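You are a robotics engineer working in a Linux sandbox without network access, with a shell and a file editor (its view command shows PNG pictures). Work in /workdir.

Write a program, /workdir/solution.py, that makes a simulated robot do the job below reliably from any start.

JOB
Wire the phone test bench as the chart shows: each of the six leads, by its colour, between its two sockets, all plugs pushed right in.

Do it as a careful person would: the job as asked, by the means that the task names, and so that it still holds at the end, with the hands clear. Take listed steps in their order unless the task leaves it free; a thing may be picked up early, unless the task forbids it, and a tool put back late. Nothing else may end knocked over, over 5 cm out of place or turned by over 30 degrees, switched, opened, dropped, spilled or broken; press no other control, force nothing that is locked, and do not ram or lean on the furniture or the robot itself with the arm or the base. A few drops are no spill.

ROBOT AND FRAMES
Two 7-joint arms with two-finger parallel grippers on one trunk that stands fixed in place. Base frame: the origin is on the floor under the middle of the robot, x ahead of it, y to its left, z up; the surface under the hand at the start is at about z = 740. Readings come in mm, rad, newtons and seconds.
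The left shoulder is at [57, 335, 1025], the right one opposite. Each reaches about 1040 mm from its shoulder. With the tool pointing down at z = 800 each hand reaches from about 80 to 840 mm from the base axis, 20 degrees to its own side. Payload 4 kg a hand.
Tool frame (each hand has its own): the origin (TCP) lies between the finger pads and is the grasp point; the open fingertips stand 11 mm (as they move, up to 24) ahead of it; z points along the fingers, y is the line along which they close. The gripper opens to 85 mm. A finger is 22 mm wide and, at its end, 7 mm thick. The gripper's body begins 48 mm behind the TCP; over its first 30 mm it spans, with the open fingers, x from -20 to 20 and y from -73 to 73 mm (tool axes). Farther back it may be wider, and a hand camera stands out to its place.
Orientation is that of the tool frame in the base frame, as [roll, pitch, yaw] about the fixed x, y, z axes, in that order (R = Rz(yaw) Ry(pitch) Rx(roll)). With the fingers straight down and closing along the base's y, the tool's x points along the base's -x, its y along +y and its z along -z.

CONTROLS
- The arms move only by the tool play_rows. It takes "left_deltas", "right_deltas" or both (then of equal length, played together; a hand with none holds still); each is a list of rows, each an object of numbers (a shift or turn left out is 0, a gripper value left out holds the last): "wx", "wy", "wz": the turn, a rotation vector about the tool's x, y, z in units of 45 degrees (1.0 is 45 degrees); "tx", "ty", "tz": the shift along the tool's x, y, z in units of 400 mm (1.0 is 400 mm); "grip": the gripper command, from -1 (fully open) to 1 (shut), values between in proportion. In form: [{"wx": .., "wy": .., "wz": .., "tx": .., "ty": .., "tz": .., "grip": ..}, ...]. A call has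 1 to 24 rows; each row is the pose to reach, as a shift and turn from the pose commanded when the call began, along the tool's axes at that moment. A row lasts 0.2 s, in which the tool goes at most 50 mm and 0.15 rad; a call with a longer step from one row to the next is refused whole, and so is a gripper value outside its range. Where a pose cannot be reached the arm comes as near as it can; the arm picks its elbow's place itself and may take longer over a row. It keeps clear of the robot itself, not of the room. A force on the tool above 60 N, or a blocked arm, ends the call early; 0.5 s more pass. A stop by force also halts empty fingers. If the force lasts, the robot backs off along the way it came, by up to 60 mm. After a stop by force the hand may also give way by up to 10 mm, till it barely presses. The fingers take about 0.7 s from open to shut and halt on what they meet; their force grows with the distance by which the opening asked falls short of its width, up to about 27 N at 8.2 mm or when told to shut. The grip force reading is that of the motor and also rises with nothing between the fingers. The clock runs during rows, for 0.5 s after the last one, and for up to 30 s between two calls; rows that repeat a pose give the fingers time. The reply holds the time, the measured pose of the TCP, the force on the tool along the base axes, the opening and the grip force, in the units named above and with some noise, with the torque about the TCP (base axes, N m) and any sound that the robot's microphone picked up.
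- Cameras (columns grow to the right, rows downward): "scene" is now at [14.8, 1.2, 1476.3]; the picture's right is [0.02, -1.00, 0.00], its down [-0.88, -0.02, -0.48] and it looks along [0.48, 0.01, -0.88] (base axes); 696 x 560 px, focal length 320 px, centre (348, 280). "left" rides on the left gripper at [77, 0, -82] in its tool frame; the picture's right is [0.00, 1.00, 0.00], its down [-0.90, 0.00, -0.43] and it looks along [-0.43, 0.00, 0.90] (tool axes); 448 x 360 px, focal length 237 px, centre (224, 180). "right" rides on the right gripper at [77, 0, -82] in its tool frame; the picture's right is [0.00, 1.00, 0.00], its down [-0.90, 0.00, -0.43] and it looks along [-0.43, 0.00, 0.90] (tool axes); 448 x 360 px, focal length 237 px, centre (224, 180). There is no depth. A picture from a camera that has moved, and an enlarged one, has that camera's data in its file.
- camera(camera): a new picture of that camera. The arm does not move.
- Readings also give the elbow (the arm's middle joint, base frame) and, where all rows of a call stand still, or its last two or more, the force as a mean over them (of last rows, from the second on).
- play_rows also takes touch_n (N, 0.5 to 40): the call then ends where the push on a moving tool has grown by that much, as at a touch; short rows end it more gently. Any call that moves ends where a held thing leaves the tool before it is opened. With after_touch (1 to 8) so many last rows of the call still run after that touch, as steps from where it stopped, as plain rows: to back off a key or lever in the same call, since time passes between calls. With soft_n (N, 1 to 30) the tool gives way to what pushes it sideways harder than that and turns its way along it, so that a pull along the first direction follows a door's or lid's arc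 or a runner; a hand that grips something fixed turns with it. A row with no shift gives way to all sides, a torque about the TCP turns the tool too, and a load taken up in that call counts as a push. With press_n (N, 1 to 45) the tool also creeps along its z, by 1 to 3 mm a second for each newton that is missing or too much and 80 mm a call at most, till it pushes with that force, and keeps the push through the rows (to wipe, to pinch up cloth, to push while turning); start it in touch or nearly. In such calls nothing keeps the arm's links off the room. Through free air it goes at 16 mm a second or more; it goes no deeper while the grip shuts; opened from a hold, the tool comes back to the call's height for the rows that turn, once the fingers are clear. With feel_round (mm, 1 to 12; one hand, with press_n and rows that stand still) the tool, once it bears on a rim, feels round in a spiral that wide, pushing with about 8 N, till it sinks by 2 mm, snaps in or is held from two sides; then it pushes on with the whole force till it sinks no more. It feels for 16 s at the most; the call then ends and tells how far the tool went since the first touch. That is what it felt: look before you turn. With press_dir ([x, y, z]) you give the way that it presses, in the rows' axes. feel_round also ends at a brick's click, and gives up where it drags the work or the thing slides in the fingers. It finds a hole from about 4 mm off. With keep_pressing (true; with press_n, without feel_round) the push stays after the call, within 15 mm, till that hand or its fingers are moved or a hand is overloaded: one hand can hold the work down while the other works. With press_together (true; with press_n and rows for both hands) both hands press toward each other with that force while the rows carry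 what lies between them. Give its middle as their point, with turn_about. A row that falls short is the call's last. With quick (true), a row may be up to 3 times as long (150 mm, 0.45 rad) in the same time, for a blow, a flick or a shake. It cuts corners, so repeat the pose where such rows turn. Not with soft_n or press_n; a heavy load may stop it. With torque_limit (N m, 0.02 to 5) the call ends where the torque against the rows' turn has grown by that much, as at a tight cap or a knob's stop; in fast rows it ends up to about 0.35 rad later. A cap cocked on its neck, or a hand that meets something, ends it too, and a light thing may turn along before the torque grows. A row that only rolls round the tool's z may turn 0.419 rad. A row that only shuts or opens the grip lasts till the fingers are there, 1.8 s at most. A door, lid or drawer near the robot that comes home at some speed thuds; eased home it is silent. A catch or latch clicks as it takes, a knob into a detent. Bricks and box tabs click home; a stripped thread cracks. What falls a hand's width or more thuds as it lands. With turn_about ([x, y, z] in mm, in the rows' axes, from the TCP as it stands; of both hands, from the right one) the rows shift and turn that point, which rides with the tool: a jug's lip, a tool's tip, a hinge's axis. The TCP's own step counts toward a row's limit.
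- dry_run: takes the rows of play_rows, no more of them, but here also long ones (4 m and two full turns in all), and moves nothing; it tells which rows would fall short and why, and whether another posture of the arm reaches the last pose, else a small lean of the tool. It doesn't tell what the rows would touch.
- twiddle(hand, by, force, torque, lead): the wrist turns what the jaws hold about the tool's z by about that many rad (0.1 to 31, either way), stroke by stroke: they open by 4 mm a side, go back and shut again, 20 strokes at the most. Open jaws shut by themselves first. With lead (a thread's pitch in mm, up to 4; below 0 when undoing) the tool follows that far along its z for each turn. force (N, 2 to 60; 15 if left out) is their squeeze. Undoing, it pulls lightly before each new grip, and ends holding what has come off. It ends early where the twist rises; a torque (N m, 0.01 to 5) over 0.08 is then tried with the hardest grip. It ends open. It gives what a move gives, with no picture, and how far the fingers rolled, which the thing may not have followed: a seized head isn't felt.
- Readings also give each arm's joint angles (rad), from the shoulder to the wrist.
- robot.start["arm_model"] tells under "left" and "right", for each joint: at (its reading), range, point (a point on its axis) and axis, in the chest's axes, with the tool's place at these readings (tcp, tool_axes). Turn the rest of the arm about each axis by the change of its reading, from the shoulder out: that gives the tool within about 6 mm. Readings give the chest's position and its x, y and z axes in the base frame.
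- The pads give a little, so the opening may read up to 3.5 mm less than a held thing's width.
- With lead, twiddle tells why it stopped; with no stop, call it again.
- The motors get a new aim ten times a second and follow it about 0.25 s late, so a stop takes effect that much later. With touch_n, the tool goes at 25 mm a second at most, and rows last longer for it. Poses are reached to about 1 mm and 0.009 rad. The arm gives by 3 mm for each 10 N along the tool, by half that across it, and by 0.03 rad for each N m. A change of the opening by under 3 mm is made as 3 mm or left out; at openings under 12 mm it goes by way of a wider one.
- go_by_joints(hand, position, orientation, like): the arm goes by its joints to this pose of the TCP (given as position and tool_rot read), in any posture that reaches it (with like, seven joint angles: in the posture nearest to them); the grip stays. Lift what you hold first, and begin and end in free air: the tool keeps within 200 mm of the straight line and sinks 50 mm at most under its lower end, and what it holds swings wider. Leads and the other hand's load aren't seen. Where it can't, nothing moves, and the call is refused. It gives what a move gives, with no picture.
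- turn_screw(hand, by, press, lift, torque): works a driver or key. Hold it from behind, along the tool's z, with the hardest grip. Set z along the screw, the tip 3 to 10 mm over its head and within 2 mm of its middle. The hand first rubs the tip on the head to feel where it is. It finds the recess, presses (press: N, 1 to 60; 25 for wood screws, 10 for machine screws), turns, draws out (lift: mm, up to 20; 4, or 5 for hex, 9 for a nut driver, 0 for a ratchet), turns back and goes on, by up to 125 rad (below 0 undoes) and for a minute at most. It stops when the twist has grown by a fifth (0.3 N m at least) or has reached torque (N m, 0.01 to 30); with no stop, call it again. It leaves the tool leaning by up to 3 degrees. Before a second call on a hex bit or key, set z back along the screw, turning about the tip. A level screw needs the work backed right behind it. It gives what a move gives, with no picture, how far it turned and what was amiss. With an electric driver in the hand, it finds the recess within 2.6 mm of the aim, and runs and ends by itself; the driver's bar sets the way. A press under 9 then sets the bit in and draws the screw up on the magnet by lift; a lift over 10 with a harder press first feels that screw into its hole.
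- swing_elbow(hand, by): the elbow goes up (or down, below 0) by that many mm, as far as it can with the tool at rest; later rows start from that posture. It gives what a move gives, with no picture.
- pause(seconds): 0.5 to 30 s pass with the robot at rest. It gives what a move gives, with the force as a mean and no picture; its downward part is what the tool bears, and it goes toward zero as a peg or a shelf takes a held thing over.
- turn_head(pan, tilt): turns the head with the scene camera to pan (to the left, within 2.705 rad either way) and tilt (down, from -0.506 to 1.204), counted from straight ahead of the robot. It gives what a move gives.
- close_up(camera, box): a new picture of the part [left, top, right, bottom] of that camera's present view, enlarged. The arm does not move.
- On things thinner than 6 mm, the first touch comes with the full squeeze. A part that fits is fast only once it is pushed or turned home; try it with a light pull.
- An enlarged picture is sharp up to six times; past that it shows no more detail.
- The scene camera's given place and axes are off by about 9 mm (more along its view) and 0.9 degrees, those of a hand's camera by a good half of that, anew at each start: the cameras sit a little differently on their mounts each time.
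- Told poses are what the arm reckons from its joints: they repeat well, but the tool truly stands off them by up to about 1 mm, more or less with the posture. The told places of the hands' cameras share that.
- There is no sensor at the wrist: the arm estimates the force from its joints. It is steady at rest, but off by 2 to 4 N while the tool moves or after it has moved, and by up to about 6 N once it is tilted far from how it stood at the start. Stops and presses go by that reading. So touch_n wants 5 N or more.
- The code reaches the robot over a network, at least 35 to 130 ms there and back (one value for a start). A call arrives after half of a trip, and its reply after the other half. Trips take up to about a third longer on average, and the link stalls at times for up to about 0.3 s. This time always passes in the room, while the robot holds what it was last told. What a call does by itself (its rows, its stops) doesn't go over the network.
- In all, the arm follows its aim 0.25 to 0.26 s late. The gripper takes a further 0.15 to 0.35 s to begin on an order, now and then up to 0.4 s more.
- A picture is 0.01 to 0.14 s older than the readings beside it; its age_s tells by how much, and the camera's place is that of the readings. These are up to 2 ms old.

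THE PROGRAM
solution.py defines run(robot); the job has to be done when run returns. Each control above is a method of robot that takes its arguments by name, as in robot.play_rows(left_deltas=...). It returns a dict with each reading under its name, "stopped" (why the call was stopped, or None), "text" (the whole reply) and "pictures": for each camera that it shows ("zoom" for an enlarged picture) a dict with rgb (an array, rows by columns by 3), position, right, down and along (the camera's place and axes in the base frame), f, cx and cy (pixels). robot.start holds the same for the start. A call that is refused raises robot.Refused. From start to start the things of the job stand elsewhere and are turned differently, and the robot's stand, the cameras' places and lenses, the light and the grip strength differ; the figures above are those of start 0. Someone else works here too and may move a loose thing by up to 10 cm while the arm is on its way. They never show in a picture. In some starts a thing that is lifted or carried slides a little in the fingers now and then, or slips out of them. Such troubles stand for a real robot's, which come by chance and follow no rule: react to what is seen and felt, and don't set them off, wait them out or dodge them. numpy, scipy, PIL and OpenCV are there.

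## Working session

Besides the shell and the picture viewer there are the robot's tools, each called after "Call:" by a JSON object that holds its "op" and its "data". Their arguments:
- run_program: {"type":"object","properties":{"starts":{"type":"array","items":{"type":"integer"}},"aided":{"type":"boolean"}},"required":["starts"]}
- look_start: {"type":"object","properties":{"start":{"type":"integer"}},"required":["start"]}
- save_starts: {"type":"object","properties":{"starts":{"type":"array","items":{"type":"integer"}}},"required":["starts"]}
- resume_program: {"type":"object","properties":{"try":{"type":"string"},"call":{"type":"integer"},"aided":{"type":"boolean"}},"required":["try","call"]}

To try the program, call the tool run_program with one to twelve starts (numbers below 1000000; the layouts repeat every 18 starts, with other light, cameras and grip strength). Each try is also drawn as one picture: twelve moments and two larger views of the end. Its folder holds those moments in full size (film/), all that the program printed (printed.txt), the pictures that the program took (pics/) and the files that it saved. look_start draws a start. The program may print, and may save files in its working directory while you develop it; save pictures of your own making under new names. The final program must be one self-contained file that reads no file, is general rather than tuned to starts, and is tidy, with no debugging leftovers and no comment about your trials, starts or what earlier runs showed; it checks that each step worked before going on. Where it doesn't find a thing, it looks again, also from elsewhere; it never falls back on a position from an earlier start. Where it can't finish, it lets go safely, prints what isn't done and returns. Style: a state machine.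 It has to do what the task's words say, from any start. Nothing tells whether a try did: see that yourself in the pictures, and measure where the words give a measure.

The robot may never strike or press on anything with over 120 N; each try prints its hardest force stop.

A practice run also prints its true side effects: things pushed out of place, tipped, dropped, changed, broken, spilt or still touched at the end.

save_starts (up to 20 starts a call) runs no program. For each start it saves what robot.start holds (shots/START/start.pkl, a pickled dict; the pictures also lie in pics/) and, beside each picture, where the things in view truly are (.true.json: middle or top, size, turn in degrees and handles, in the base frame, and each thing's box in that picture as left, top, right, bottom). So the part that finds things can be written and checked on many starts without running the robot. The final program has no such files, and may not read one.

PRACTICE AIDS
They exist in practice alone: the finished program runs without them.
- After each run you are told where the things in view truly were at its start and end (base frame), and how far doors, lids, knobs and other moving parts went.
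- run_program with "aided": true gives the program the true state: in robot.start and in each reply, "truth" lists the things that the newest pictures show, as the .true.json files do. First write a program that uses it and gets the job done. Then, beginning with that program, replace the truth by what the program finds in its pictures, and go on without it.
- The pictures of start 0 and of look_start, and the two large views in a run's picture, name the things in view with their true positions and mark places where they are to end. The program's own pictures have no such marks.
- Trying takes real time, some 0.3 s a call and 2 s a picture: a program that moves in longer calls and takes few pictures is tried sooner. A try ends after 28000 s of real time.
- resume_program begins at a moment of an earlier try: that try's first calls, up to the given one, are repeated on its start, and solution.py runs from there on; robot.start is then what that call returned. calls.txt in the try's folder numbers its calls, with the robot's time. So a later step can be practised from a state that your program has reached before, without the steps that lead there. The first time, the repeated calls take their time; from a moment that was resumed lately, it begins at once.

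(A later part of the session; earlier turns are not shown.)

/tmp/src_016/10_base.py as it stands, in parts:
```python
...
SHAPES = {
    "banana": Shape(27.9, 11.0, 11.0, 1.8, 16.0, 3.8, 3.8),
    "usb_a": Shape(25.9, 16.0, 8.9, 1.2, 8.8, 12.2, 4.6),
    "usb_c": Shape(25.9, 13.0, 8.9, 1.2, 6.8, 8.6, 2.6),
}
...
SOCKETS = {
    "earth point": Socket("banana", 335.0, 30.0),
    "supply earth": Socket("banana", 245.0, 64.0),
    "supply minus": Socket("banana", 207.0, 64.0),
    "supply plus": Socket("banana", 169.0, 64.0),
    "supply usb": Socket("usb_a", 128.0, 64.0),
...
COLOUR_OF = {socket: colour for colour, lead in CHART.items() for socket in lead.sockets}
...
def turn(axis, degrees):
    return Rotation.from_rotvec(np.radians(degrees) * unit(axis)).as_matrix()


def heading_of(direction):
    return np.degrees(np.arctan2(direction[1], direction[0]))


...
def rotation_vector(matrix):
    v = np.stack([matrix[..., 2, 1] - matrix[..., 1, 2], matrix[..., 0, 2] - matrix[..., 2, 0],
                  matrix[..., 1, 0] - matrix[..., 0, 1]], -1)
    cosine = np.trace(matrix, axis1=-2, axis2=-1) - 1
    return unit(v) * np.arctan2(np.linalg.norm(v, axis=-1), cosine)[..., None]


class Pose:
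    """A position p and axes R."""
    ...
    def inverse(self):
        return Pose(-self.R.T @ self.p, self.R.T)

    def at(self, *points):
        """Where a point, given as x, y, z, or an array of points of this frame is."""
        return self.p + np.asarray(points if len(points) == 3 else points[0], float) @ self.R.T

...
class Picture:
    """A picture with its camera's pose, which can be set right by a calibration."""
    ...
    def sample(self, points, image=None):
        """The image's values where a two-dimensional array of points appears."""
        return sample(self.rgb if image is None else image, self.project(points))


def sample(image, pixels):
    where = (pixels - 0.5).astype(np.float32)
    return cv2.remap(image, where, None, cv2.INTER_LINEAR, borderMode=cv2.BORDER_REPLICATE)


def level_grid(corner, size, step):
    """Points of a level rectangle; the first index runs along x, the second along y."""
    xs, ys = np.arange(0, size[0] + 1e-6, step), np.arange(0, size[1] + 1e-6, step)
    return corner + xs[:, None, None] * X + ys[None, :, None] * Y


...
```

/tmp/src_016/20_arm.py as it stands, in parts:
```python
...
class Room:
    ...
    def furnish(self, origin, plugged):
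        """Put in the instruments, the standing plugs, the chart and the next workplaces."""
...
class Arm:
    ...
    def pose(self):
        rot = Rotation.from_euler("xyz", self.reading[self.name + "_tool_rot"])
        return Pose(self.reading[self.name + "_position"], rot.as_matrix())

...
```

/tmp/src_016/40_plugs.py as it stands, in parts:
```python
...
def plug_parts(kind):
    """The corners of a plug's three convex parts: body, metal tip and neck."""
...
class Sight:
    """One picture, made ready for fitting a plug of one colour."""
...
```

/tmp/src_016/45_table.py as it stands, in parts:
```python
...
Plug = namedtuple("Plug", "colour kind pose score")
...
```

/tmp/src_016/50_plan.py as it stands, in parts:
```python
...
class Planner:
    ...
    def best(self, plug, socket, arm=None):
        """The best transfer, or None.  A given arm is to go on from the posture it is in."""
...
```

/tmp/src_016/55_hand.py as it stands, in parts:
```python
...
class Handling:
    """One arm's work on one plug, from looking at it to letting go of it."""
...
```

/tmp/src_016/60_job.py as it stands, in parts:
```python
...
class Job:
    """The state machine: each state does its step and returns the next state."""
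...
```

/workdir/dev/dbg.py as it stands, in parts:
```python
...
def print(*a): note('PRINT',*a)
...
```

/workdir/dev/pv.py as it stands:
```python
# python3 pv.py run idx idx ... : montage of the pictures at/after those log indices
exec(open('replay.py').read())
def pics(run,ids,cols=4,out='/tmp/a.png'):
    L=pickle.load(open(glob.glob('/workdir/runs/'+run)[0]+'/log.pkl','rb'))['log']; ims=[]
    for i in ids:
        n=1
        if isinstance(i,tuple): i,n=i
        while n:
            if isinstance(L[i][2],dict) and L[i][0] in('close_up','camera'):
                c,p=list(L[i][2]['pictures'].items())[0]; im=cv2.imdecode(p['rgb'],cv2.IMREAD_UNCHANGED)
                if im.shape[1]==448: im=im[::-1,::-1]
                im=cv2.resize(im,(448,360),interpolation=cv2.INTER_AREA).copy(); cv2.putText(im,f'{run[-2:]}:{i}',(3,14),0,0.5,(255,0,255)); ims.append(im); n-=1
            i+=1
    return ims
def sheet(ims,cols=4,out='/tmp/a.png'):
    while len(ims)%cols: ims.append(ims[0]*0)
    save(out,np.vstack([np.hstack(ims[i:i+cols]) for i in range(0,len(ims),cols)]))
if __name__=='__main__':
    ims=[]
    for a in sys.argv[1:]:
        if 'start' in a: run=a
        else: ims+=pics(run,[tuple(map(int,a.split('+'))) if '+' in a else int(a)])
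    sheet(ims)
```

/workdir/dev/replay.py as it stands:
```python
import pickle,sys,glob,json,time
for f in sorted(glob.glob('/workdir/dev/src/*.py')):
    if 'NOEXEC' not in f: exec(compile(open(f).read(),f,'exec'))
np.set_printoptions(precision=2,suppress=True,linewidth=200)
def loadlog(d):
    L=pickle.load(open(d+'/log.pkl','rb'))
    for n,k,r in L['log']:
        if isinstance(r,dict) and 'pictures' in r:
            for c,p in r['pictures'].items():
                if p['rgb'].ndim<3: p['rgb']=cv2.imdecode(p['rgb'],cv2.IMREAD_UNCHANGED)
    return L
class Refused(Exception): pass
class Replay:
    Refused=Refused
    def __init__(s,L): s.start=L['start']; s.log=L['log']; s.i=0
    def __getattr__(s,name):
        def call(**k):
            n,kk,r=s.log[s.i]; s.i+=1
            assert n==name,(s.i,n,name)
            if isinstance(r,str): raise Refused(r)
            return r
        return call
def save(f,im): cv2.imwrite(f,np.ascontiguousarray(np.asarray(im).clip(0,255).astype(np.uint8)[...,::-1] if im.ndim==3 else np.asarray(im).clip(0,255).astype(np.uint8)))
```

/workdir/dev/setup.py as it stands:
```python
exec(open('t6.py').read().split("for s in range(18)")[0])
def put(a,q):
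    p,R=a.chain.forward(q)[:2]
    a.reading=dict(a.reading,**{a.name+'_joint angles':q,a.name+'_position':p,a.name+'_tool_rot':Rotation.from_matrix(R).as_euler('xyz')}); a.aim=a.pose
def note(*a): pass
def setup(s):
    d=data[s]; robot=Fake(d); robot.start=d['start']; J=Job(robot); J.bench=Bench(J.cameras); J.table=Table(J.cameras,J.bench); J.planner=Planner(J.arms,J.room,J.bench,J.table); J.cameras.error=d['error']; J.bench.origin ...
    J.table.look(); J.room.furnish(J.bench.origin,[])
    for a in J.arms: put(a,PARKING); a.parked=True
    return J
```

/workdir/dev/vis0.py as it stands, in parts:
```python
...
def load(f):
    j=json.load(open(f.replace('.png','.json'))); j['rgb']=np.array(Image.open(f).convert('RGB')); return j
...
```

```bash
cd /workdir/dev; cat > t21.py <<'E'
exec(open('replay.py').read())
D=sum([pickle.load(open(f,'rb')) for f in glob.glob('/tmp/holds_*.pkl')],[])
def slide_seen(sight,pose,shape,width,roll):
    body=plug_parts(shape)[0]@turn(X,roll).T; s=SHAPES[shape]
    top=body[:,2].max()-0.7
    xs=np.arange(-s.length-8,s.pin+14,0.25)
    def steps(half,z):
        strip=pose.at(level_grid(np.array([xs[0],-half,z]),(xs[-1]-xs[0],2*half),0.25))
        tones=sight.picture.sample(strip,sight.tones)
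        return np.minimum(np.linalg.norm(ndimage.gaussian_filter1d(tones,1.5,axis=0,order=1),axis=-1),0.35).mean(1)
    b=steps(0.35*width,top); t=steps(1.0,0)
    slides=np.arange(-5,12,0.25)
    parts=np.array([np.interp(slides,xs,b),np.interp(slides-s.length,xs,b),np.interp(slides+s.pin,xs,t)])
    return slides,parts
import collections
for r in D:
    sight=Sight(Picture(r['pic'],r['err']),r['colour'],r['gain']); pose=Pose(*r['tool'])@Pose(*r['held0'])
    sl,parts=slide_seen(sight,pose,r['kind'],r['width'],r['roll'])
    tot=parts.sum(0); i=tot.argmax(); far=np.abs(sl-sl[i])>1.5
    print(r['run'][4:],r['i'],r['colour'][:3],r['kind'],r['stage'],'true',None if r['true'] is None else round(r['true'][0],1),'seen',sl[i],round(tot[i],2),'2nd',sl[far][tot[far].argmax()],round(tot[far].max(),2),'each',sl[parts.argmax(1)], '<<<' if r['true'] is not None and abs(r['true'][0]-sl[i])>1.8 else '')
E
python3 t21.py > /tmp/o1; wc -l /tmp/o1; awk '$5==1' /tmp/o1 | cut -c1-120; grep '<<<' /tmp/o1
```

```text
170 /tmp/o1
start5 73 yel banana 1 true 0.2 seen 0.5 1.04 2nd 8.5 0.53 each [ 0.   -0.5   0.75] 
start5 119 yel banana 1 true -1.0 seen -0.75 0.87 2nd 3.5 0.73 each [-0.75 -0.25  2.25] 
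start5 162 whi usb_a 1 true -0.9 seen -0.25 0.95 2nd 8.5 0.66 each [-0.25  0.25  0.  ] 
start5 206 whi usb_a 1 true 0.6 seen 0.75 0.92 2nd 6.0 0.8 each [8.25 1.25 0.75] 
start5 277 blu usb_a 1 true 0.6 seen 1.0 1.05 2nd 4.5 0.69 each [0.25 1.   0.75] 
start5 462 red banana 1 true -0.8 seen -0.75 0.87 2nd 9.25 0.48 each [-0.5  -0.25 10.5 ] 
start5 525 red banana 1 true 1.0 seen 1.0 0.98 2nd 3.0 0.59 each [ 0.25  0.   11.25] 
start5 571 gre banana 1 true -0.3 seen 0.5 0.97 2nd 10.75 0.44 each [-0.5  0.   1. ] 
start5 617 gre banana 1 true 0.5 seen 0.5 0.98 2nd 9.75 0.53 each [0.25 0.5  7.75] 
start5 659 bla banana 1 true -0.7 seen 0.0 0.86 2nd 10.0 0.63 each [-0.5  0.   8.5] 
start5 703 bla banana 1 true 1.0 seen 2.75 0.8 2nd 10.75 0.56 each [2.   2.75 6.75] 
start5 769 blu usb_c 1 true 1.9 seen 2.75 1.03 2nd 8.0 0.66 each [ 2.25  3.25 -2.75] 
start5 810 blu usb_a 1 true 1.9 seen 1.25 1.05 2nd 9.75 0.76 each [0.75 2.25 1.25] 
start5 964 blu usb_a 1 true 2.3 seen 2.0 1.05 2nd 7.25 0.71 each [ 1.75  1.5  -0.25] 
start16 72 red banana 1 true 0.3 seen 1.0 1.05 2nd 2.75 0.79 each [0.25 1.   0.75] 
start16 117 red banana 1 true 1.4 seen 2.25 1.04 2nd 10.25 0.55 each [1.5  1.5  2.25] 
start16 165 yel banana 1 true 1.6 seen 2.25 1.01 2nd 4.0 0.69 each [2.   2.25 3.75] 
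start16 208 yel banana 1 true -1.1 seen -0.5 1.0 2nd 3.0 0.62 each [-0.5  -0.25  3.25] 
start16 250 whi usb_a 1 true 2.2 seen 2.75 0.92 2nd 11.25 0.78 each [10.5  3.   3. ] 
start16 292 whi usb_a 1 true 0.9 seen 1.0 0.98 2nd 6.5 0.73 each [ 8.75  1.5  -1.75] 
start16 344 blu usb_a 1 true 1.4 seen 1.75 1.05 2nd 7.25 0.73 each [1.5  1.5  1.75] 
start16 386 blu usb_c 1 true -1.2 seen 0.75 1.04 2nd 11.5 0.69 each [ 0.    0.75 -5.  ] <<<
start16 428 gre banana 1 true 0.2 seen 0.75 1.05 2nd 11.0 0.43 each [0.   0.75 0.75] 
start16 469 gre banana 1 true 0.7 seen 1.25 1.05 2nd 8.0 0.44 each [0.5 1.  8. ] 
start16 510 bla banana 1 true 2.2 seen 2.75 0.97 2nd 4.5 0.47 each [2.   2.75 3.75] 
start16 553 bla banana 1 true -0.3 seen 0.25 0.89 2nd 9.25 0.64 each [-0.75 -1.    9.25] 
start3 76 red banana 1 true -0.9 seen -1.0 1.05 2nd 11.75 0.49 each [-1.5  -1.   -1.25] 
start3 120 red banana 1 true 0.5 seen 1.0 1.0 2nd 3.25 0.71 each [0.25 1.   2.25] 
start3 190 whi usb_a 1 true 0.3 seen 1.5 0.71 2nd -0.25 0.64 each [0.   1.25 1.5 ] 
start3 279 yel banana 1 true -0.6 seen -1.25 1.03 2nd 11.75 0.67 each [-1.75 -1.   -1.25] 
start3 321 yel banana 1 true 0.5 seen -0.25 1.05 2nd 1.5 0.71 each [-0.75  0.   -0.5 ] 
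start3 366 blu usb_a 1 true 0.5 seen -0.75 1.05 2nd 8.0 0.78 each [-1.    0.25 -3.  ] 
start3 410 blu usb_c 1 true 1.7 seen 1.0 1.05 2nd 7.75 0.76 each [ 0.75  1.   -5.  ] 
start3 462 whi usb_a 1 true 1.0 seen 1.5 0.77 2nd 10.75 0.64 each [-1.5   0.25  1.5 ] 
start3 548 whi usb_a 1 true 0.4 seen 0.75 0.78 2nd -1.5 0.77 each [-2.75 -0.75  1.  ] 
start3 601 whi usb_a 1 true 1.0 seen 1.0 0.91 2nd 8.5 0.67 each [8.5  1.5  0.75] 
start3 647 bla banana 1 true 0.3 seen 0.75 1.02 2nd 9.5 0.6 each [0.25 1.   8.5 ] 
start3 690 bla banana 1 true 1.1 seen 0.5 1.04 2nd 7.0 0.58 each [0.   0.25 0.75] 
start3 732 gre banana 1 true 1.1 seen 1.25 1.03 2nd 10.0 0.58 each [0.75 1.25 8.25] 
start3 774 gre banana 1 true 0.0 seen 0.5 1.05 2nd 7.5 0.42 each [-0.25  0.5   7.  ] 
start13 68 yel banana 1 true -0.6 seen -1.5 1.05 2nd 3.75 0.75 each [-2.25 -1.5  -1.75] 
start13 113 yel banana 1 true 1.2 seen 1.0 1.05 2nd 10.75 0.5 each [0.25 0.75 1.  ] 
start13 171 red banana 1 true 0.2 seen 0.75 1.03 2nd 6.5 0.46 each [ 0.25  0.   10.25] 
start13 217 red banana 1 true 0.4 seen 1.25 0.9 2nd -0.5 0.5 each [0.25 1.5  0.25] 
start13 261 whi usb_a 1 true 0.2 seen -0.25 1.01 2nd 7.75 0.68 each [-1.5   0.25  0.  ] 
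start13 326 whi usb_a 1 true 1.0 seen 0.0 0.9 2nd 8.0 0.7 each [8.25 0.75 0.25] 
start13 369 blu usb_c 1 true 0.1 seen -1.0 1.05 2nd 6.5 0.8 each [-1.25 -1.   -1.  ] 
start13 412 blu usb_a 1 true 0.7 seen 0.0 1.05 2nd 9.25 0.77 each [-0.5  -0.25  0.  ] 
start13 457 gre banana 1 true 0.5 seen 1.25 0.92 2nd 4.25 0.49 each [ 0.75  1.5  11.25] 
start13 501 gre banana 1 true -0.2 seen 0.0 0.95 2nd 11.75 0.65 each [-0.25  0.5   8.  ] 
start13 546 bla banana 1 true -0.5 seen 0.0 0.92 2nd 7.25 0.62 each [-0.5   0.    7.25] 
start13 594 bla banana 1 true 0.6 seen -1.25 1.03 2nd 5.5 0.69 each [-1.75 -0.5   8.  ] <<<
start16 382 blu usb_c 0 true -1.2 seen 0.75 1.05 2nd -1.0 0.62 each [ 0.  1. -5.] <<<
start16 386 blu usb_c 1 true -1.2 seen 0.75 1.04 2nd 11.5 0.69 each [ 0.    0.75 -5.  ] <<<
start3 458 whi usb_a 0 true 1.0 seen 4.5 0.48 2nd -0.5 0.43 each [10.25  0.5   4.5 ] <<<
start13 594 bla banana 1 true 0.6 seen -1.25 1.03 2nd 5.5 0.69 each [-1.75 -0.5   8.  ] <<<
```

```bash
cd /workdir/dev; python3 pv.py 016_start3 175+6 443+7 531+7 && sed -n '/== white supply usb/,/TROUBLE/p' ../runs/016_start3/notes.txt | cut -c1-150 | head -60
```

```text
== white supply usb left 45 1.2 [-180.27  -46.05    4.45] -95 floor 4.4 call 173 289.2
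  fine [-181.65  -45.25    4.05] [0.   0.02 1.  ] 0.7 moved [-1.38  0.8  -0.4 ] flat 4.02207834177716 0.68
  grip 45 1.2 15.8 [ 1.23 -0.29 -0.  ] 0.76 None [ 1.93 -0.   37.1 ]
  free [-134.24 -163.29    4.45] -115 [28.5 28.5]
  hold [ 0.55  0.65  0.   -0.02 -0.01 -0.01] 0.4 15.8 [ 3.8 -0.1 -0.1] [(0.5, 0.4), (4.2, 0.23), (-4.7, 0.39), (8.3, 0.18)]
  hold [-0.13 -0.32 -0.    0.02 -0.    0.04] 0.27 15.8 [ 0.1 -1.8 -0.8] [(-0.1, 0.27), (4.1, 0.24), (-5.1, 0.23), (8.3, 0.23)]
  socket [ 0.15  1.   -0.  ] 0.69
  rim -0.1 [1.  0.5 7.1]
  poke 0 0.0 4.0 [ 0.1  -0.1  -0.62] [-0.8  0.   6.8]
  poke -1.5 0.0 4.0 [-0.25  0.24 -2.2 ] [0.4 0.  7.8]
  poke 1.5 0.0 4.0 [ 0.5   0.35 -0.37] [3.4 1.1 7.6]
  poke 1.5 0.0 7.5 [ 0.52  0.34 -0.38] [ 0.   2.6 12.8]
  poke -3.0 0.0 4.0 [ 0.15 -0.04 -3.5 ] [-1.8  0.   8.5]
  poke 3.0 0.0 4.0 [-0.    0.16  1.63] [1.5 1.6 8.9]
  poke -0.8 0.9 4.0 [-0.15  0.44 -1.4 ] [-0.9  2.3  8.6]
  poke -0.8 -0.9 4.0 [-0.05 -0.73 -1.8 ] [-0.4  0.4  7.6]
  poke 0.8 0.9 4.0 [ 0.7   1.05 -0.12] [1.7 1.3 6.6]
  poke 0.8 0.9 7.5 [ 0.67  1.06 -0.2 ] [-0.1  2.6 11. ]
  poke 0.8 -0.9 4.0 [ 0.6  -0.84 -0.23] [0.4 0.8 6.7]
  poke 0.8 -0.9 7.5 [ 0.57 -0.59 -0.31] [-1.3  2.1 11.4]
  poke -2.3 0.9 4.0 [-0.05  0.57 -3.1 ] [-0.8  0.   7.4]
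  poke -2.3 -0.9 4.0 [-0.15 -0.89 -3.3 ] [-0.4  0.8  6.6]
  poke 2.3 0.9 4.0 [0.   0.96 1.28] [0.1 1.2 8.2]
  poke 2.3 -0.9 4.0 [ 0.15 -0.85  1.  ] [0.4 0.2 5.7]
  poke -4.5 0.0 4.0 [-0.18 -0.24 -5.43] [-0.6  2.   6.2]
  poke 4.5 0.0 4.0 [-0.1   0.33  3.03] [ 2.1 -0.6  7.7]
PRINT the white plug does not enter supply usb
TROUBLE the white plug does not enter supply usb 243
== white supply usb left 45 1.2 [-154.22  -34.05    4.45] -95 floor 0.8 call 441 740.7
  fine [-155.65  -32.8     8.08] [-0.    0.99 -0.15] 0.78 moved [-1.43  1.25  3.63] flat 7.525660864892984 0.77
  replanned ('right', 53, 3.0565036397329806)
  grip 53 3.1 9.2 [ 1.38 -0.09  0.  ] 0.97 None [ 3.18  0.   33.3 ]
  free [-123.12 -168.15    4.45] -113 [18.26 28.5 ]
  hold [ 0.23  0.21  0.   -0.03 -0.01 -0.07] 0.49 9.2 [ 1.4 -0.4 -2.2] [(0.2, 0.49), (3.0, 0.44), (-4.4, 0.45), (7.6, 0.36)]
  hold [ 0.    0.04  0.   -0.09 -0.    0.01] 0.31 8.9 [ 0.2 -2.4 -1.2] [(0.0, 0.31), (4.0, 0.24), (-4.4, 0.33), (7.6, 0.25)]
  socket [0.33 0.62 0.  ] 0.96
  rim 0.73 [-1.7 -3.   6. ]
  poke 0 0.0 4.0 [ 0.05  0.84 -0.59] [-0.1 -1.6  5.6]
  poke -1.5 0.0 4.0 [ 0.09  0.55 -2.22] [-1.1 -3.6  6.2]
  poke 1.5 0.0 4.0 [0.09 0.72 1.48] [-0.1 -1.5  5.4]
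  poke -3.0 0.0 4.0 [ 0.19  0.35 -3.52] [-1.1 -3.   6.5]
  poke 3.0 0.0 4.0 [-0.01  0.45  2.58] [-1.3 -2.1  5.3]
  poke -0.8 0.9 4.0 [-0.11  1.21 -1.02] [-1.9 -2.3  4.7]
  poke -0.8 -0.9 4.0 [ 0.83 -0.64 -0.94] [-1.1 -2.8  3.4]
  poke -0.8 -0.9 7.5 [ 0.87 -0.69 -1.06] [-3.  -4.4  9. ]
  poke 0.8 0.9 4.0 [-0.21  1.09  0.28] [-2.9 -3.4  4.4]
  poke 0.8 -0.9 4.0 [ 0.79 -0.45  0.08] [-0.7 -3.6  4.2]
  poke 0.8 -0.9 7.5 [ 0.87 -0.45  0.14] [-2.5 -5.3  9.6]
  poke -2.3 0.9 4.0 [-0.01  0.9  -2.22] [-2.6 -4.   5.1]
  poke -2.3 -0.9 4.0 [ 0.99 -0.65 -2.62] [-0.8 -2.7  3.9]
  poke -2.3 -0.9 7.5 [ 1.07 -0.68 -2.56] [-2.5 -4.5  9.3]
  poke 2.3 0.9 4.0 [0.19 1.19 1.69] [-1.6 -2.4  5.2]
  poke 2.3 -0.9 4.0 [ 0.79 -0.4   1.88] [-1.  -2.   3.8]
  poke 2.3 -0.9 7.5 [ 0.87 -0.36  1.84] [-2.7 -3.5  9.3]
  poke -4.5 0.0 4.0 [ 0.19  0.75 -4.92] [-0.4 -3.   5.2]
  poke 4.5 0.0 4.0 [0.19 0.49 3.88] [-1.3 -2.   5.6]
PRINT the white plug does not enter supply usb
TROUBLE the white plug does not enter supply usb 516
== white supply usb right 45 1.2 [-151.09   -6.19    4.45] 90 floor 0.8 call 529 896.8
  fine [-153.04   -5.48    8.47] [0.   0.98 0.18] 0.9 moved [-1.95  0.71  4.02] flat 8.444409398478228 0.9
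```

View /tmp/a.png

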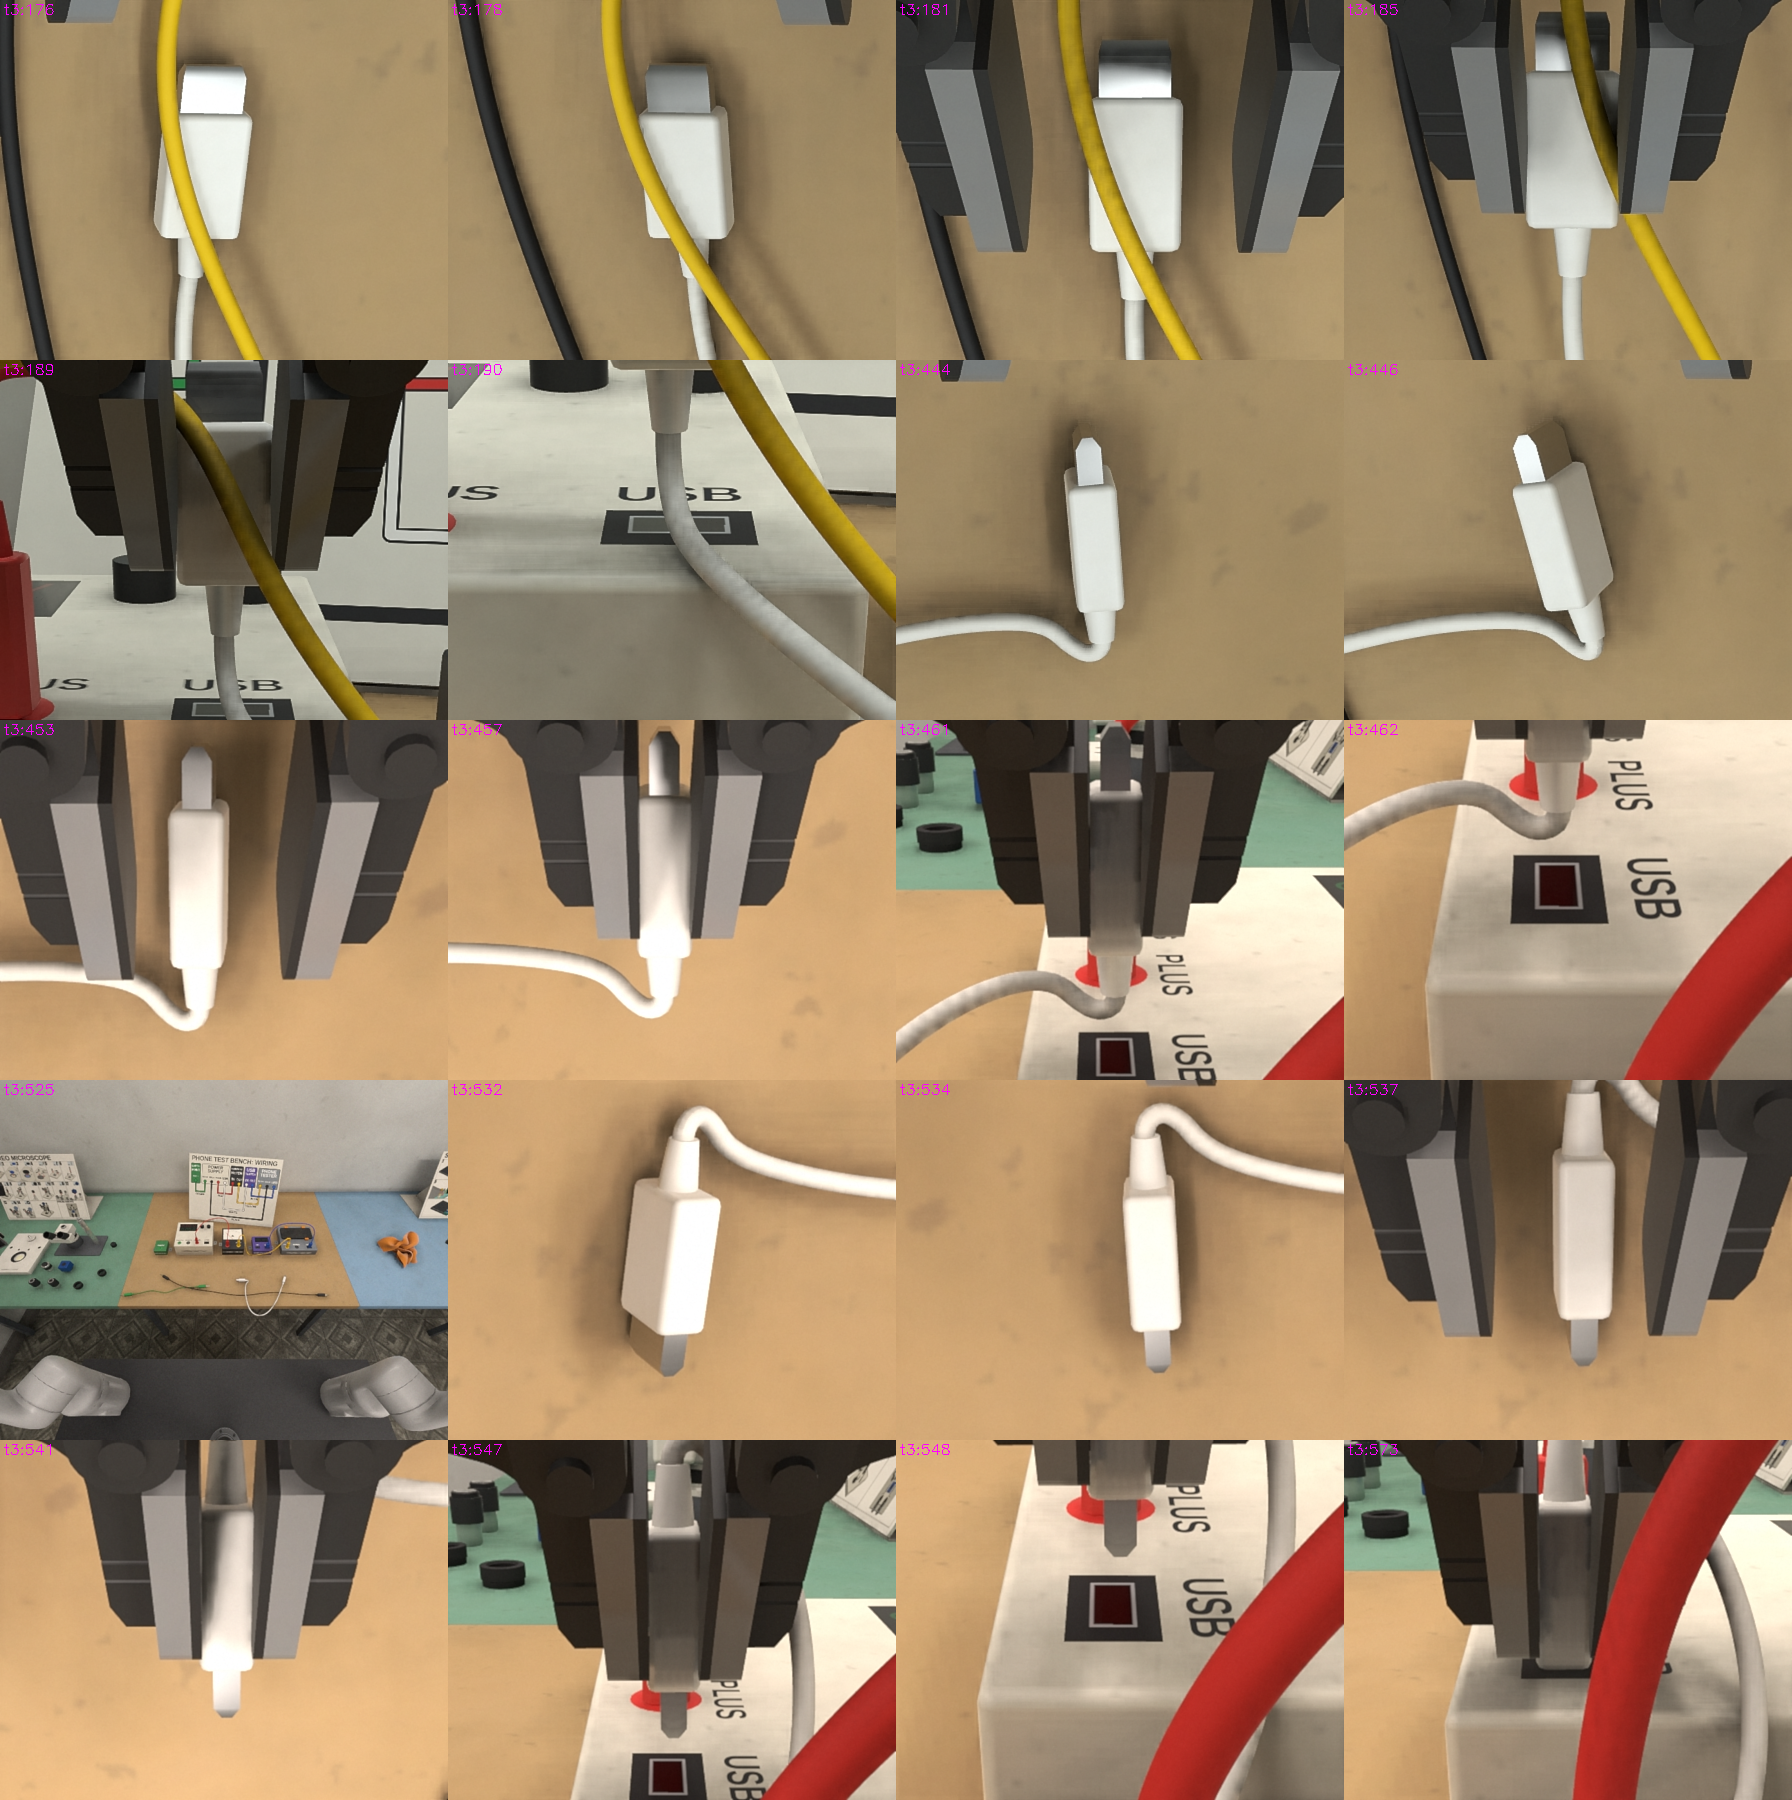

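```bash
cd /workdir/dev; cat > t22.py <<'E'
exec(open('replay.py').read())
def note(*a): pass
def rel(a,b):
    d=a.inverse()@b; return np.r_[d.p,np.degrees(rotation_vector(d.R))]
data=[]
om=Handling.measure; ob=Handling.balance
def balance(self,pictures): ob(self,pictures); self.pics=pictures
def measure(self):
    rough=self.plug; om(self)
    data.append(dict(run=run,i=R.i,pics=[p.data for p in self.pics],err=self.arm.cameras.error[self.arm.name],gain=self.arm.cameras.gain[self.arm.name],pose=(self.plug.pose.p,self.plug.pose.R),kind=self.plug.kind,colour=self.plug.colour))
Handling.measure=measure; Handling.balance=balance
Job.verify=lambda self: None
for run in sys.argv[1:]:
    L=loadlog('../runs/'+run); R=Replay(L); R.clock=0
    try: job=Job(R); job.run(job.survey)
    except Exception as e: print('ERR',run,R.i,repr(e))
pickle.dump(data,open(f'/tmp/meas_{sys.argv[1]}.pkl','wb'))
E
(python3 t22.py 016_start3 016_start13 > /tmp/o1 2>&1 &  python3 t22.py 016_start5 016_start16 > /tmp/o2 2>&1; wait)
cat > t23.py <<'E'
exec(open('replay.py').read())
D=sum([pickle.load(open(f,'rb')) for f in glob.glob('/tmp/meas_*.pkl')],[])
for r in D:
    sights=[Sight(Picture(p,r['err']),r['colour'],r['gain']) for p in r['pics']]; pose=Pose(*r['pose']); s=SHAPES[r['kind']]
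    def cord(x0):
        strip=pose.at(level_grid(np.array([x0,-3,0]),(3,6),0.5))
        return np.mean([cv2.blur(t.picture.sample(strip,t.likeness),(4,1)).max(1).mean() for t in sights])
    a,b=cord(-s.length-14),cord(11)
    print(r['run'][4:],r['i'],r['colour'][:3],r['kind'],round(a,2),round(b,2),'<<<' if a-b<0.4 else '', end=' | ' if D.index(r)%3<2 else '\n') if 0 else print(r['run'][4:],r['i'],r['colour'][:3],r['kind'][-1],round(a,2),round(b,2),'<<<' if a-b<0.4 else '',end=' | ')
E
python3 t23.py
```

```text
start5 58 yel a 0.99 0.0  | start5 109 yel a 1.0 0.0  | start5 152 whi a 1.0 0.0  | start5 196 whi a 1.0 0.0  | start5 266 blu a 1.0 0.0  | start5 452 red a 1.0 0.0  | start5 495 red a 0.52 0.0  | start5 515 red a 1.0 0.01  | start5 560 gre a 1.0 0.0  | start5 607 gre a 1.0 0.0  | start5 649 bla a 1.0 0.12  | start5 693 bla a 1.0 0.05  | start5 751 blu c 1.0 0.0  | start5 800 blu a 1.0 0.0  | start5 954 blu a 1.0 0.0  | start16 58 red a 1.0 0.0  | start16 107 red a 1.0 0.0  | start16 150 yel a 0.99 0.0  | start16 198 yel a 1.0 0.0  | start16 240 whi a 1.0 0.0  | start16 282 whi a 1.0 0.0  | start16 330 blu a 1.0 0.0  | start16 376 blu c 1.0 0.0  | start16 418 gre a 1.0 0.0  | start16 459 gre a 1.0 0.0  | start16 500 bla a 1.0 0.14  | start16 543 bla a 1.0 0.03  | start3 62 red a 1.0 0.0  | start3 110 red a 1.0 0.0  | start3 180 whi a 0.0 1.0 <<< | start3 263 yel a 1.0 0.0  | start3 311 yel a 1.0 0.0  | start3 356 blu a 1.0 0.0  | start3 400 blu c 1.0 0.0  | start3 448 whi a 0.0 0.91 <<< | start3 536 whi a 0.98 0.21  | start3 591 whi a 1.0 0.0  | start3 637 bla a 1.0 0.1  | start3 680 bla a 1.0 0.04  | start3 722 gre a 1.0 0.0  | start3 764 gre a 1.0 0.0  | start13 58 yel a 1.0 0.0  | start13 103 yel a 0.99 0.0  | start13 157 red a 1.0 0.0  | start13 207 red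 a 1.0 0.0  | start13 251 whi a 1.0 0.0  | start13 297 whi a 1.0 0.01  | start13 316 whi a 1.0 0.0  | start13 359 blu c 1.0 0.0  | start13 402 blu a 1.0 0.0  | start13 447 gre a 1.0 0.0  | start13 491 gre a 1.0 0.0  | start13 536 bla a 1.0 0.1  | start13 584 bla a 0.99 0.05  | 
```

```bash
cd /workdir/dev; cat t17.py; cat sub.py; sed -n '/== tug blue/,/does not snap/p' ../runs/016_start5/notes.txt | grep -v -E "push|poke|hold" | cut -c1-200
```

```text
exec(open('setup.py').read())
for s in map(int,sys.argv[1:]):
    J=setup(s); print('start',s,J.bench.origin)
    for c in CHART:
        J.colour=c; J.plugs={c:J.table.loose_plugs(c,[])}; P=list(J.plugs[c]); t0=time.time()
        for a in J.arms: put(a,PARKING)
        J.robot.log=[]; J.robot.clock=0
        st=J.choose()
        if st==J.tug:
            pi=J.planner.pinches(c,P); print(' ',c,'TUG',len(pi),[((p.p-J.bench.origin)[:2].round().tolist(),round(heading_of(p.R[:,0]))) for p in pi[:4]]); continue
        h=J.handling; t=h.transfer; h.seat=t.seat; h.held=t.grasp.inverse()@upright_frame(t.plug)[0]
        handy=any(J.planner.stays_handy(f,h.cord_starts()) for f in J.plugs[c])
        q=t.posture; path=[t.grasp+Z*HOVER]
        for stn in [t.grasp]+t.carry: path+=path[-1].steps_to(stn,6,None)
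        for pose in path: q=t.arm.chain.solve(q,pose.p,pose.R,4)[0]
        put(t.arm,q); out=[]
        def note(*a): out.append(a)
        t.arm.move=lambda *a,**k:None
        J.lay_out(); del t.arm.move
        print(' ',c,t.socket,t.arm.name,'handy' if handy else 'LAY',[(a[1][:2].round().tolist(),a[2],a[3]) for a in out if a[0]=='  lay'],round(time.time()-t0,1))
        def note(*a): pass
def sub(f,a,b):
    f='/workdir/dev/src/'+f; s=open(f).read(); assert s.count(a)==1,(f,s.count(a),a); open(f,'w').write(s.replace(a,b))
def between(f,a,z,b):
    f='/workdir/dev/src/'+f; s=open(f).read(); i=s.index(a); j=s.index(z,i+1) if z else len(s); open(f,'w').write(s[:i]+b+s[j:])
== tug blue right [ -62.7  -301.87   24.3 ] -96 call 246 410.6
  pinched 2.8
  withdraw [-0. -0.  1.] None [-1.2 -0.9 -0.2]
plugs {}
== blue tester out left 30 2.6 [-52.63 -12.93   4.45] 60 floor 0.8 call 259 442.1
  fine [-51.8  -13.62   3.52] [0.   0.02 1.  ] 0.91 moved [ 0.82 -0.69 -0.93] flat 3.7294289102849234 0.93
  grip 30 2.6 16.0 [ 0.13 -0.01 -0.  ] 0.92 None [ 9.14  0.   32.33]
  free [-171.18 -348.87    4.45] -108 [28.7 28.7]
  socket [1.05 0.43 0.  ] 0.8
  rim -0.27 [-2.   1.8  6.3]
  withdraw [-0.87  0.    0.5 ] None [-1.7 -0.1  1.4]
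plugs {'blue': [[-148.0, -363.0, 4.0, -140, 0.92]]}
== unplug blue call 309 531.7
  regrip 16.0
PRINT there is no room to lay out the blue lead
  socket [0.52 0.22 0.  ] 0.9
  rim 5.0 [-2.5  3.6  5.5]
  withdraw [-0.87  0.    0.5 ] None [0.1 1.3 1. ]
plugs {'blue': [[-148.0, -363.0, 4.0, -140, 0.91]]}
== unplug blue call 352 618.1
  regrip 16.0
PRINT there is no room to lay out the blue lead
  socket [-0.14 -0.6   0.  ] 0.87
  rim 6.92 [-5.2  3.1  7.9]
  tilt -5 2.7 3.3 [3.6 0.1 7.6]
  tilt 10 3.6 2.8 [2.1 2.9 3.8]
PRINT the blue plug does not snap into tester out
```

```bash
cd /workdir/dev; python3 pv.py 016_start5 242+4 255+4 305+4 348+4
```

```text
(no output)
```

View /tmp/a.png

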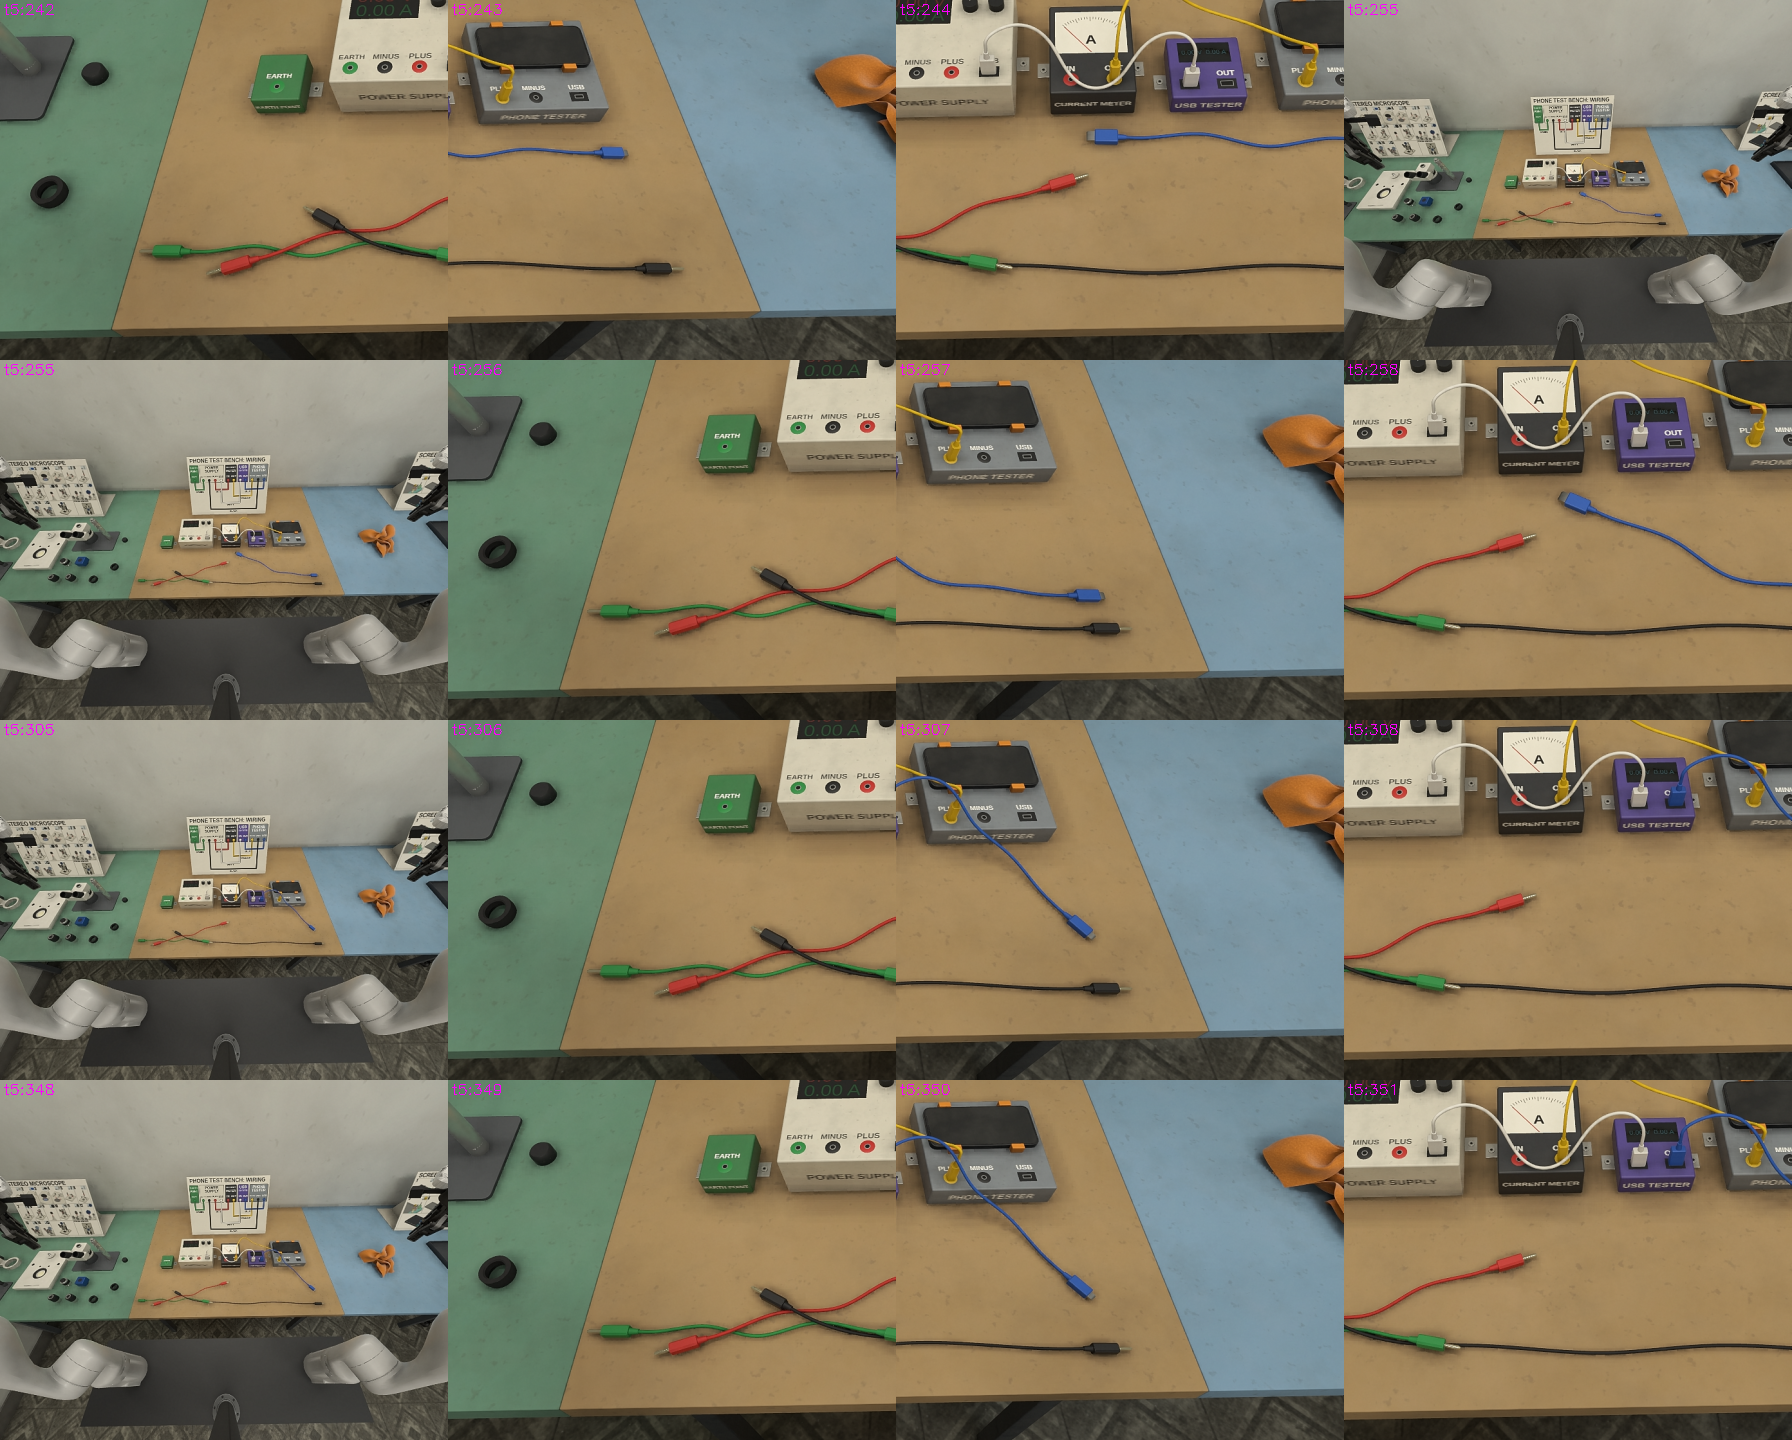

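```bash
cd /workdir/dev; cat > t24.py <<'E'
exec(open('setup.py').read())
s=int(sys.argv[1]); J=setup(s); print('start',s,J.bench.origin)
for sock in sys.argv[2:]:
    sock=sock.replace('_',' '); J.room.furnish(J.bench.origin,[n for n in SOCKETS if n!=sock]); print(sock)
    y0=SOCKETS[sock].y
    for x,y in ((-90,y0-60),(-150,y0-50),(-200,y0),(-150,y0+120),(-90,y0+120),(-170,y0+220)):
        row=[]
        for h in (90,115,140,165,190,215,240,270):
            plug=Plug(COLOUR_OF[sock],SOCKETS[sock].kind,Pose(J.bench.origin+(x,y,4.5),turn(Z,h)),1)
            t=J.planner.best(plug,sock); row.append('   --    ' if t is None else f'{t.arm.name[0]}{t.lean}/{heading_of(-t.seat.R[:,2]):4.0f}/{t.cost:.0f}'.replace(' ','').ljust(9))
        print(f'{x:5.0f}{y:5.0f}',' '.join(row))
E
(python3 t24.py 5 phone_usb > /tmp/o1 & python3 t24.py 5 tester_out > /tmp/o2; wait); cat /tmp/o1 /tmp/o2; python3 - <<'E'
exec(open('/workdir/dev/replay.py').read())
L=pickle.load(open('/workdir/runs/016_start5/log.pkl','rb')); print(L['start']['arm_model']['right']['range'])
E
```

```text
start 5 [509.77 -49.01 740.67]
phone usb
  -90 -379    --     r61/-0/3     --        --        --        --        --     r61/-0/3 
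 -150 -369 r61/-0/3  r61/-0/3  r61/-0/3  r61/-0/4     --        --     r61/-0/4  r61/-0/3 
 -200 -319 r61/-0/3  r61/-0/3  r61/-0/3  r61/-0/3     --     r61/-0/3  r61/-0/3  r61/-0/3 
 -150 -199 r61/-0/3  r61/-0/3     --        --        --        --     r61/-0/4  r61/-0/3 
  -90 -199 r61/-0/3     --        --        --        --        --        --     r61/-0/3 
 -170  -99 r61/-0/3  r61/-0/3  r61/-0/3     --        --        --     r61/-0/5  r61/-0/4 
start 5 [509.77 -49.01 740.67]
tester out
  -90 -196 r61/-0/2     --        --        --        --        --     l37/-0/2  l45/-0/1 
 -150 -186 r61/-0/2  r61/-0/2  r53/-0/2     --        --     l45/-0/1  l45/-0/1  l45/-0/2 
 -200 -136 r61/-0/2  r61/-0/2  r53/-0/3  r53/-0/2  l45/-0/1  l45/-0/1  l45/-0/1  l45/-0/2 
 -150  -16 r61/-0/2  r53/-0/2  r53/-0/2  l30/-0/2  l37/-0/2  l45/-0/1  l45/-0/1  l45/-0/2 
  -90  -16 r61/-0/2  r53/-0/3     --        --        --        --        --     l45/-0/1 
 -170   84 r53/-0/3  r53/-0/2  l37/-0/2  l45/-0/2  l37/-0/2  l45/-0/1  l45/-0/1  l45/-0/1 
[[-3.05433, 3.05433], [-2.19911, 2.19911], [-3.05433, 3.05433], [0.03491, 2.53073], [-3.05433, 3.05433], [-2.04204, 2.04204], [-3.05433, 3.05433]]
```

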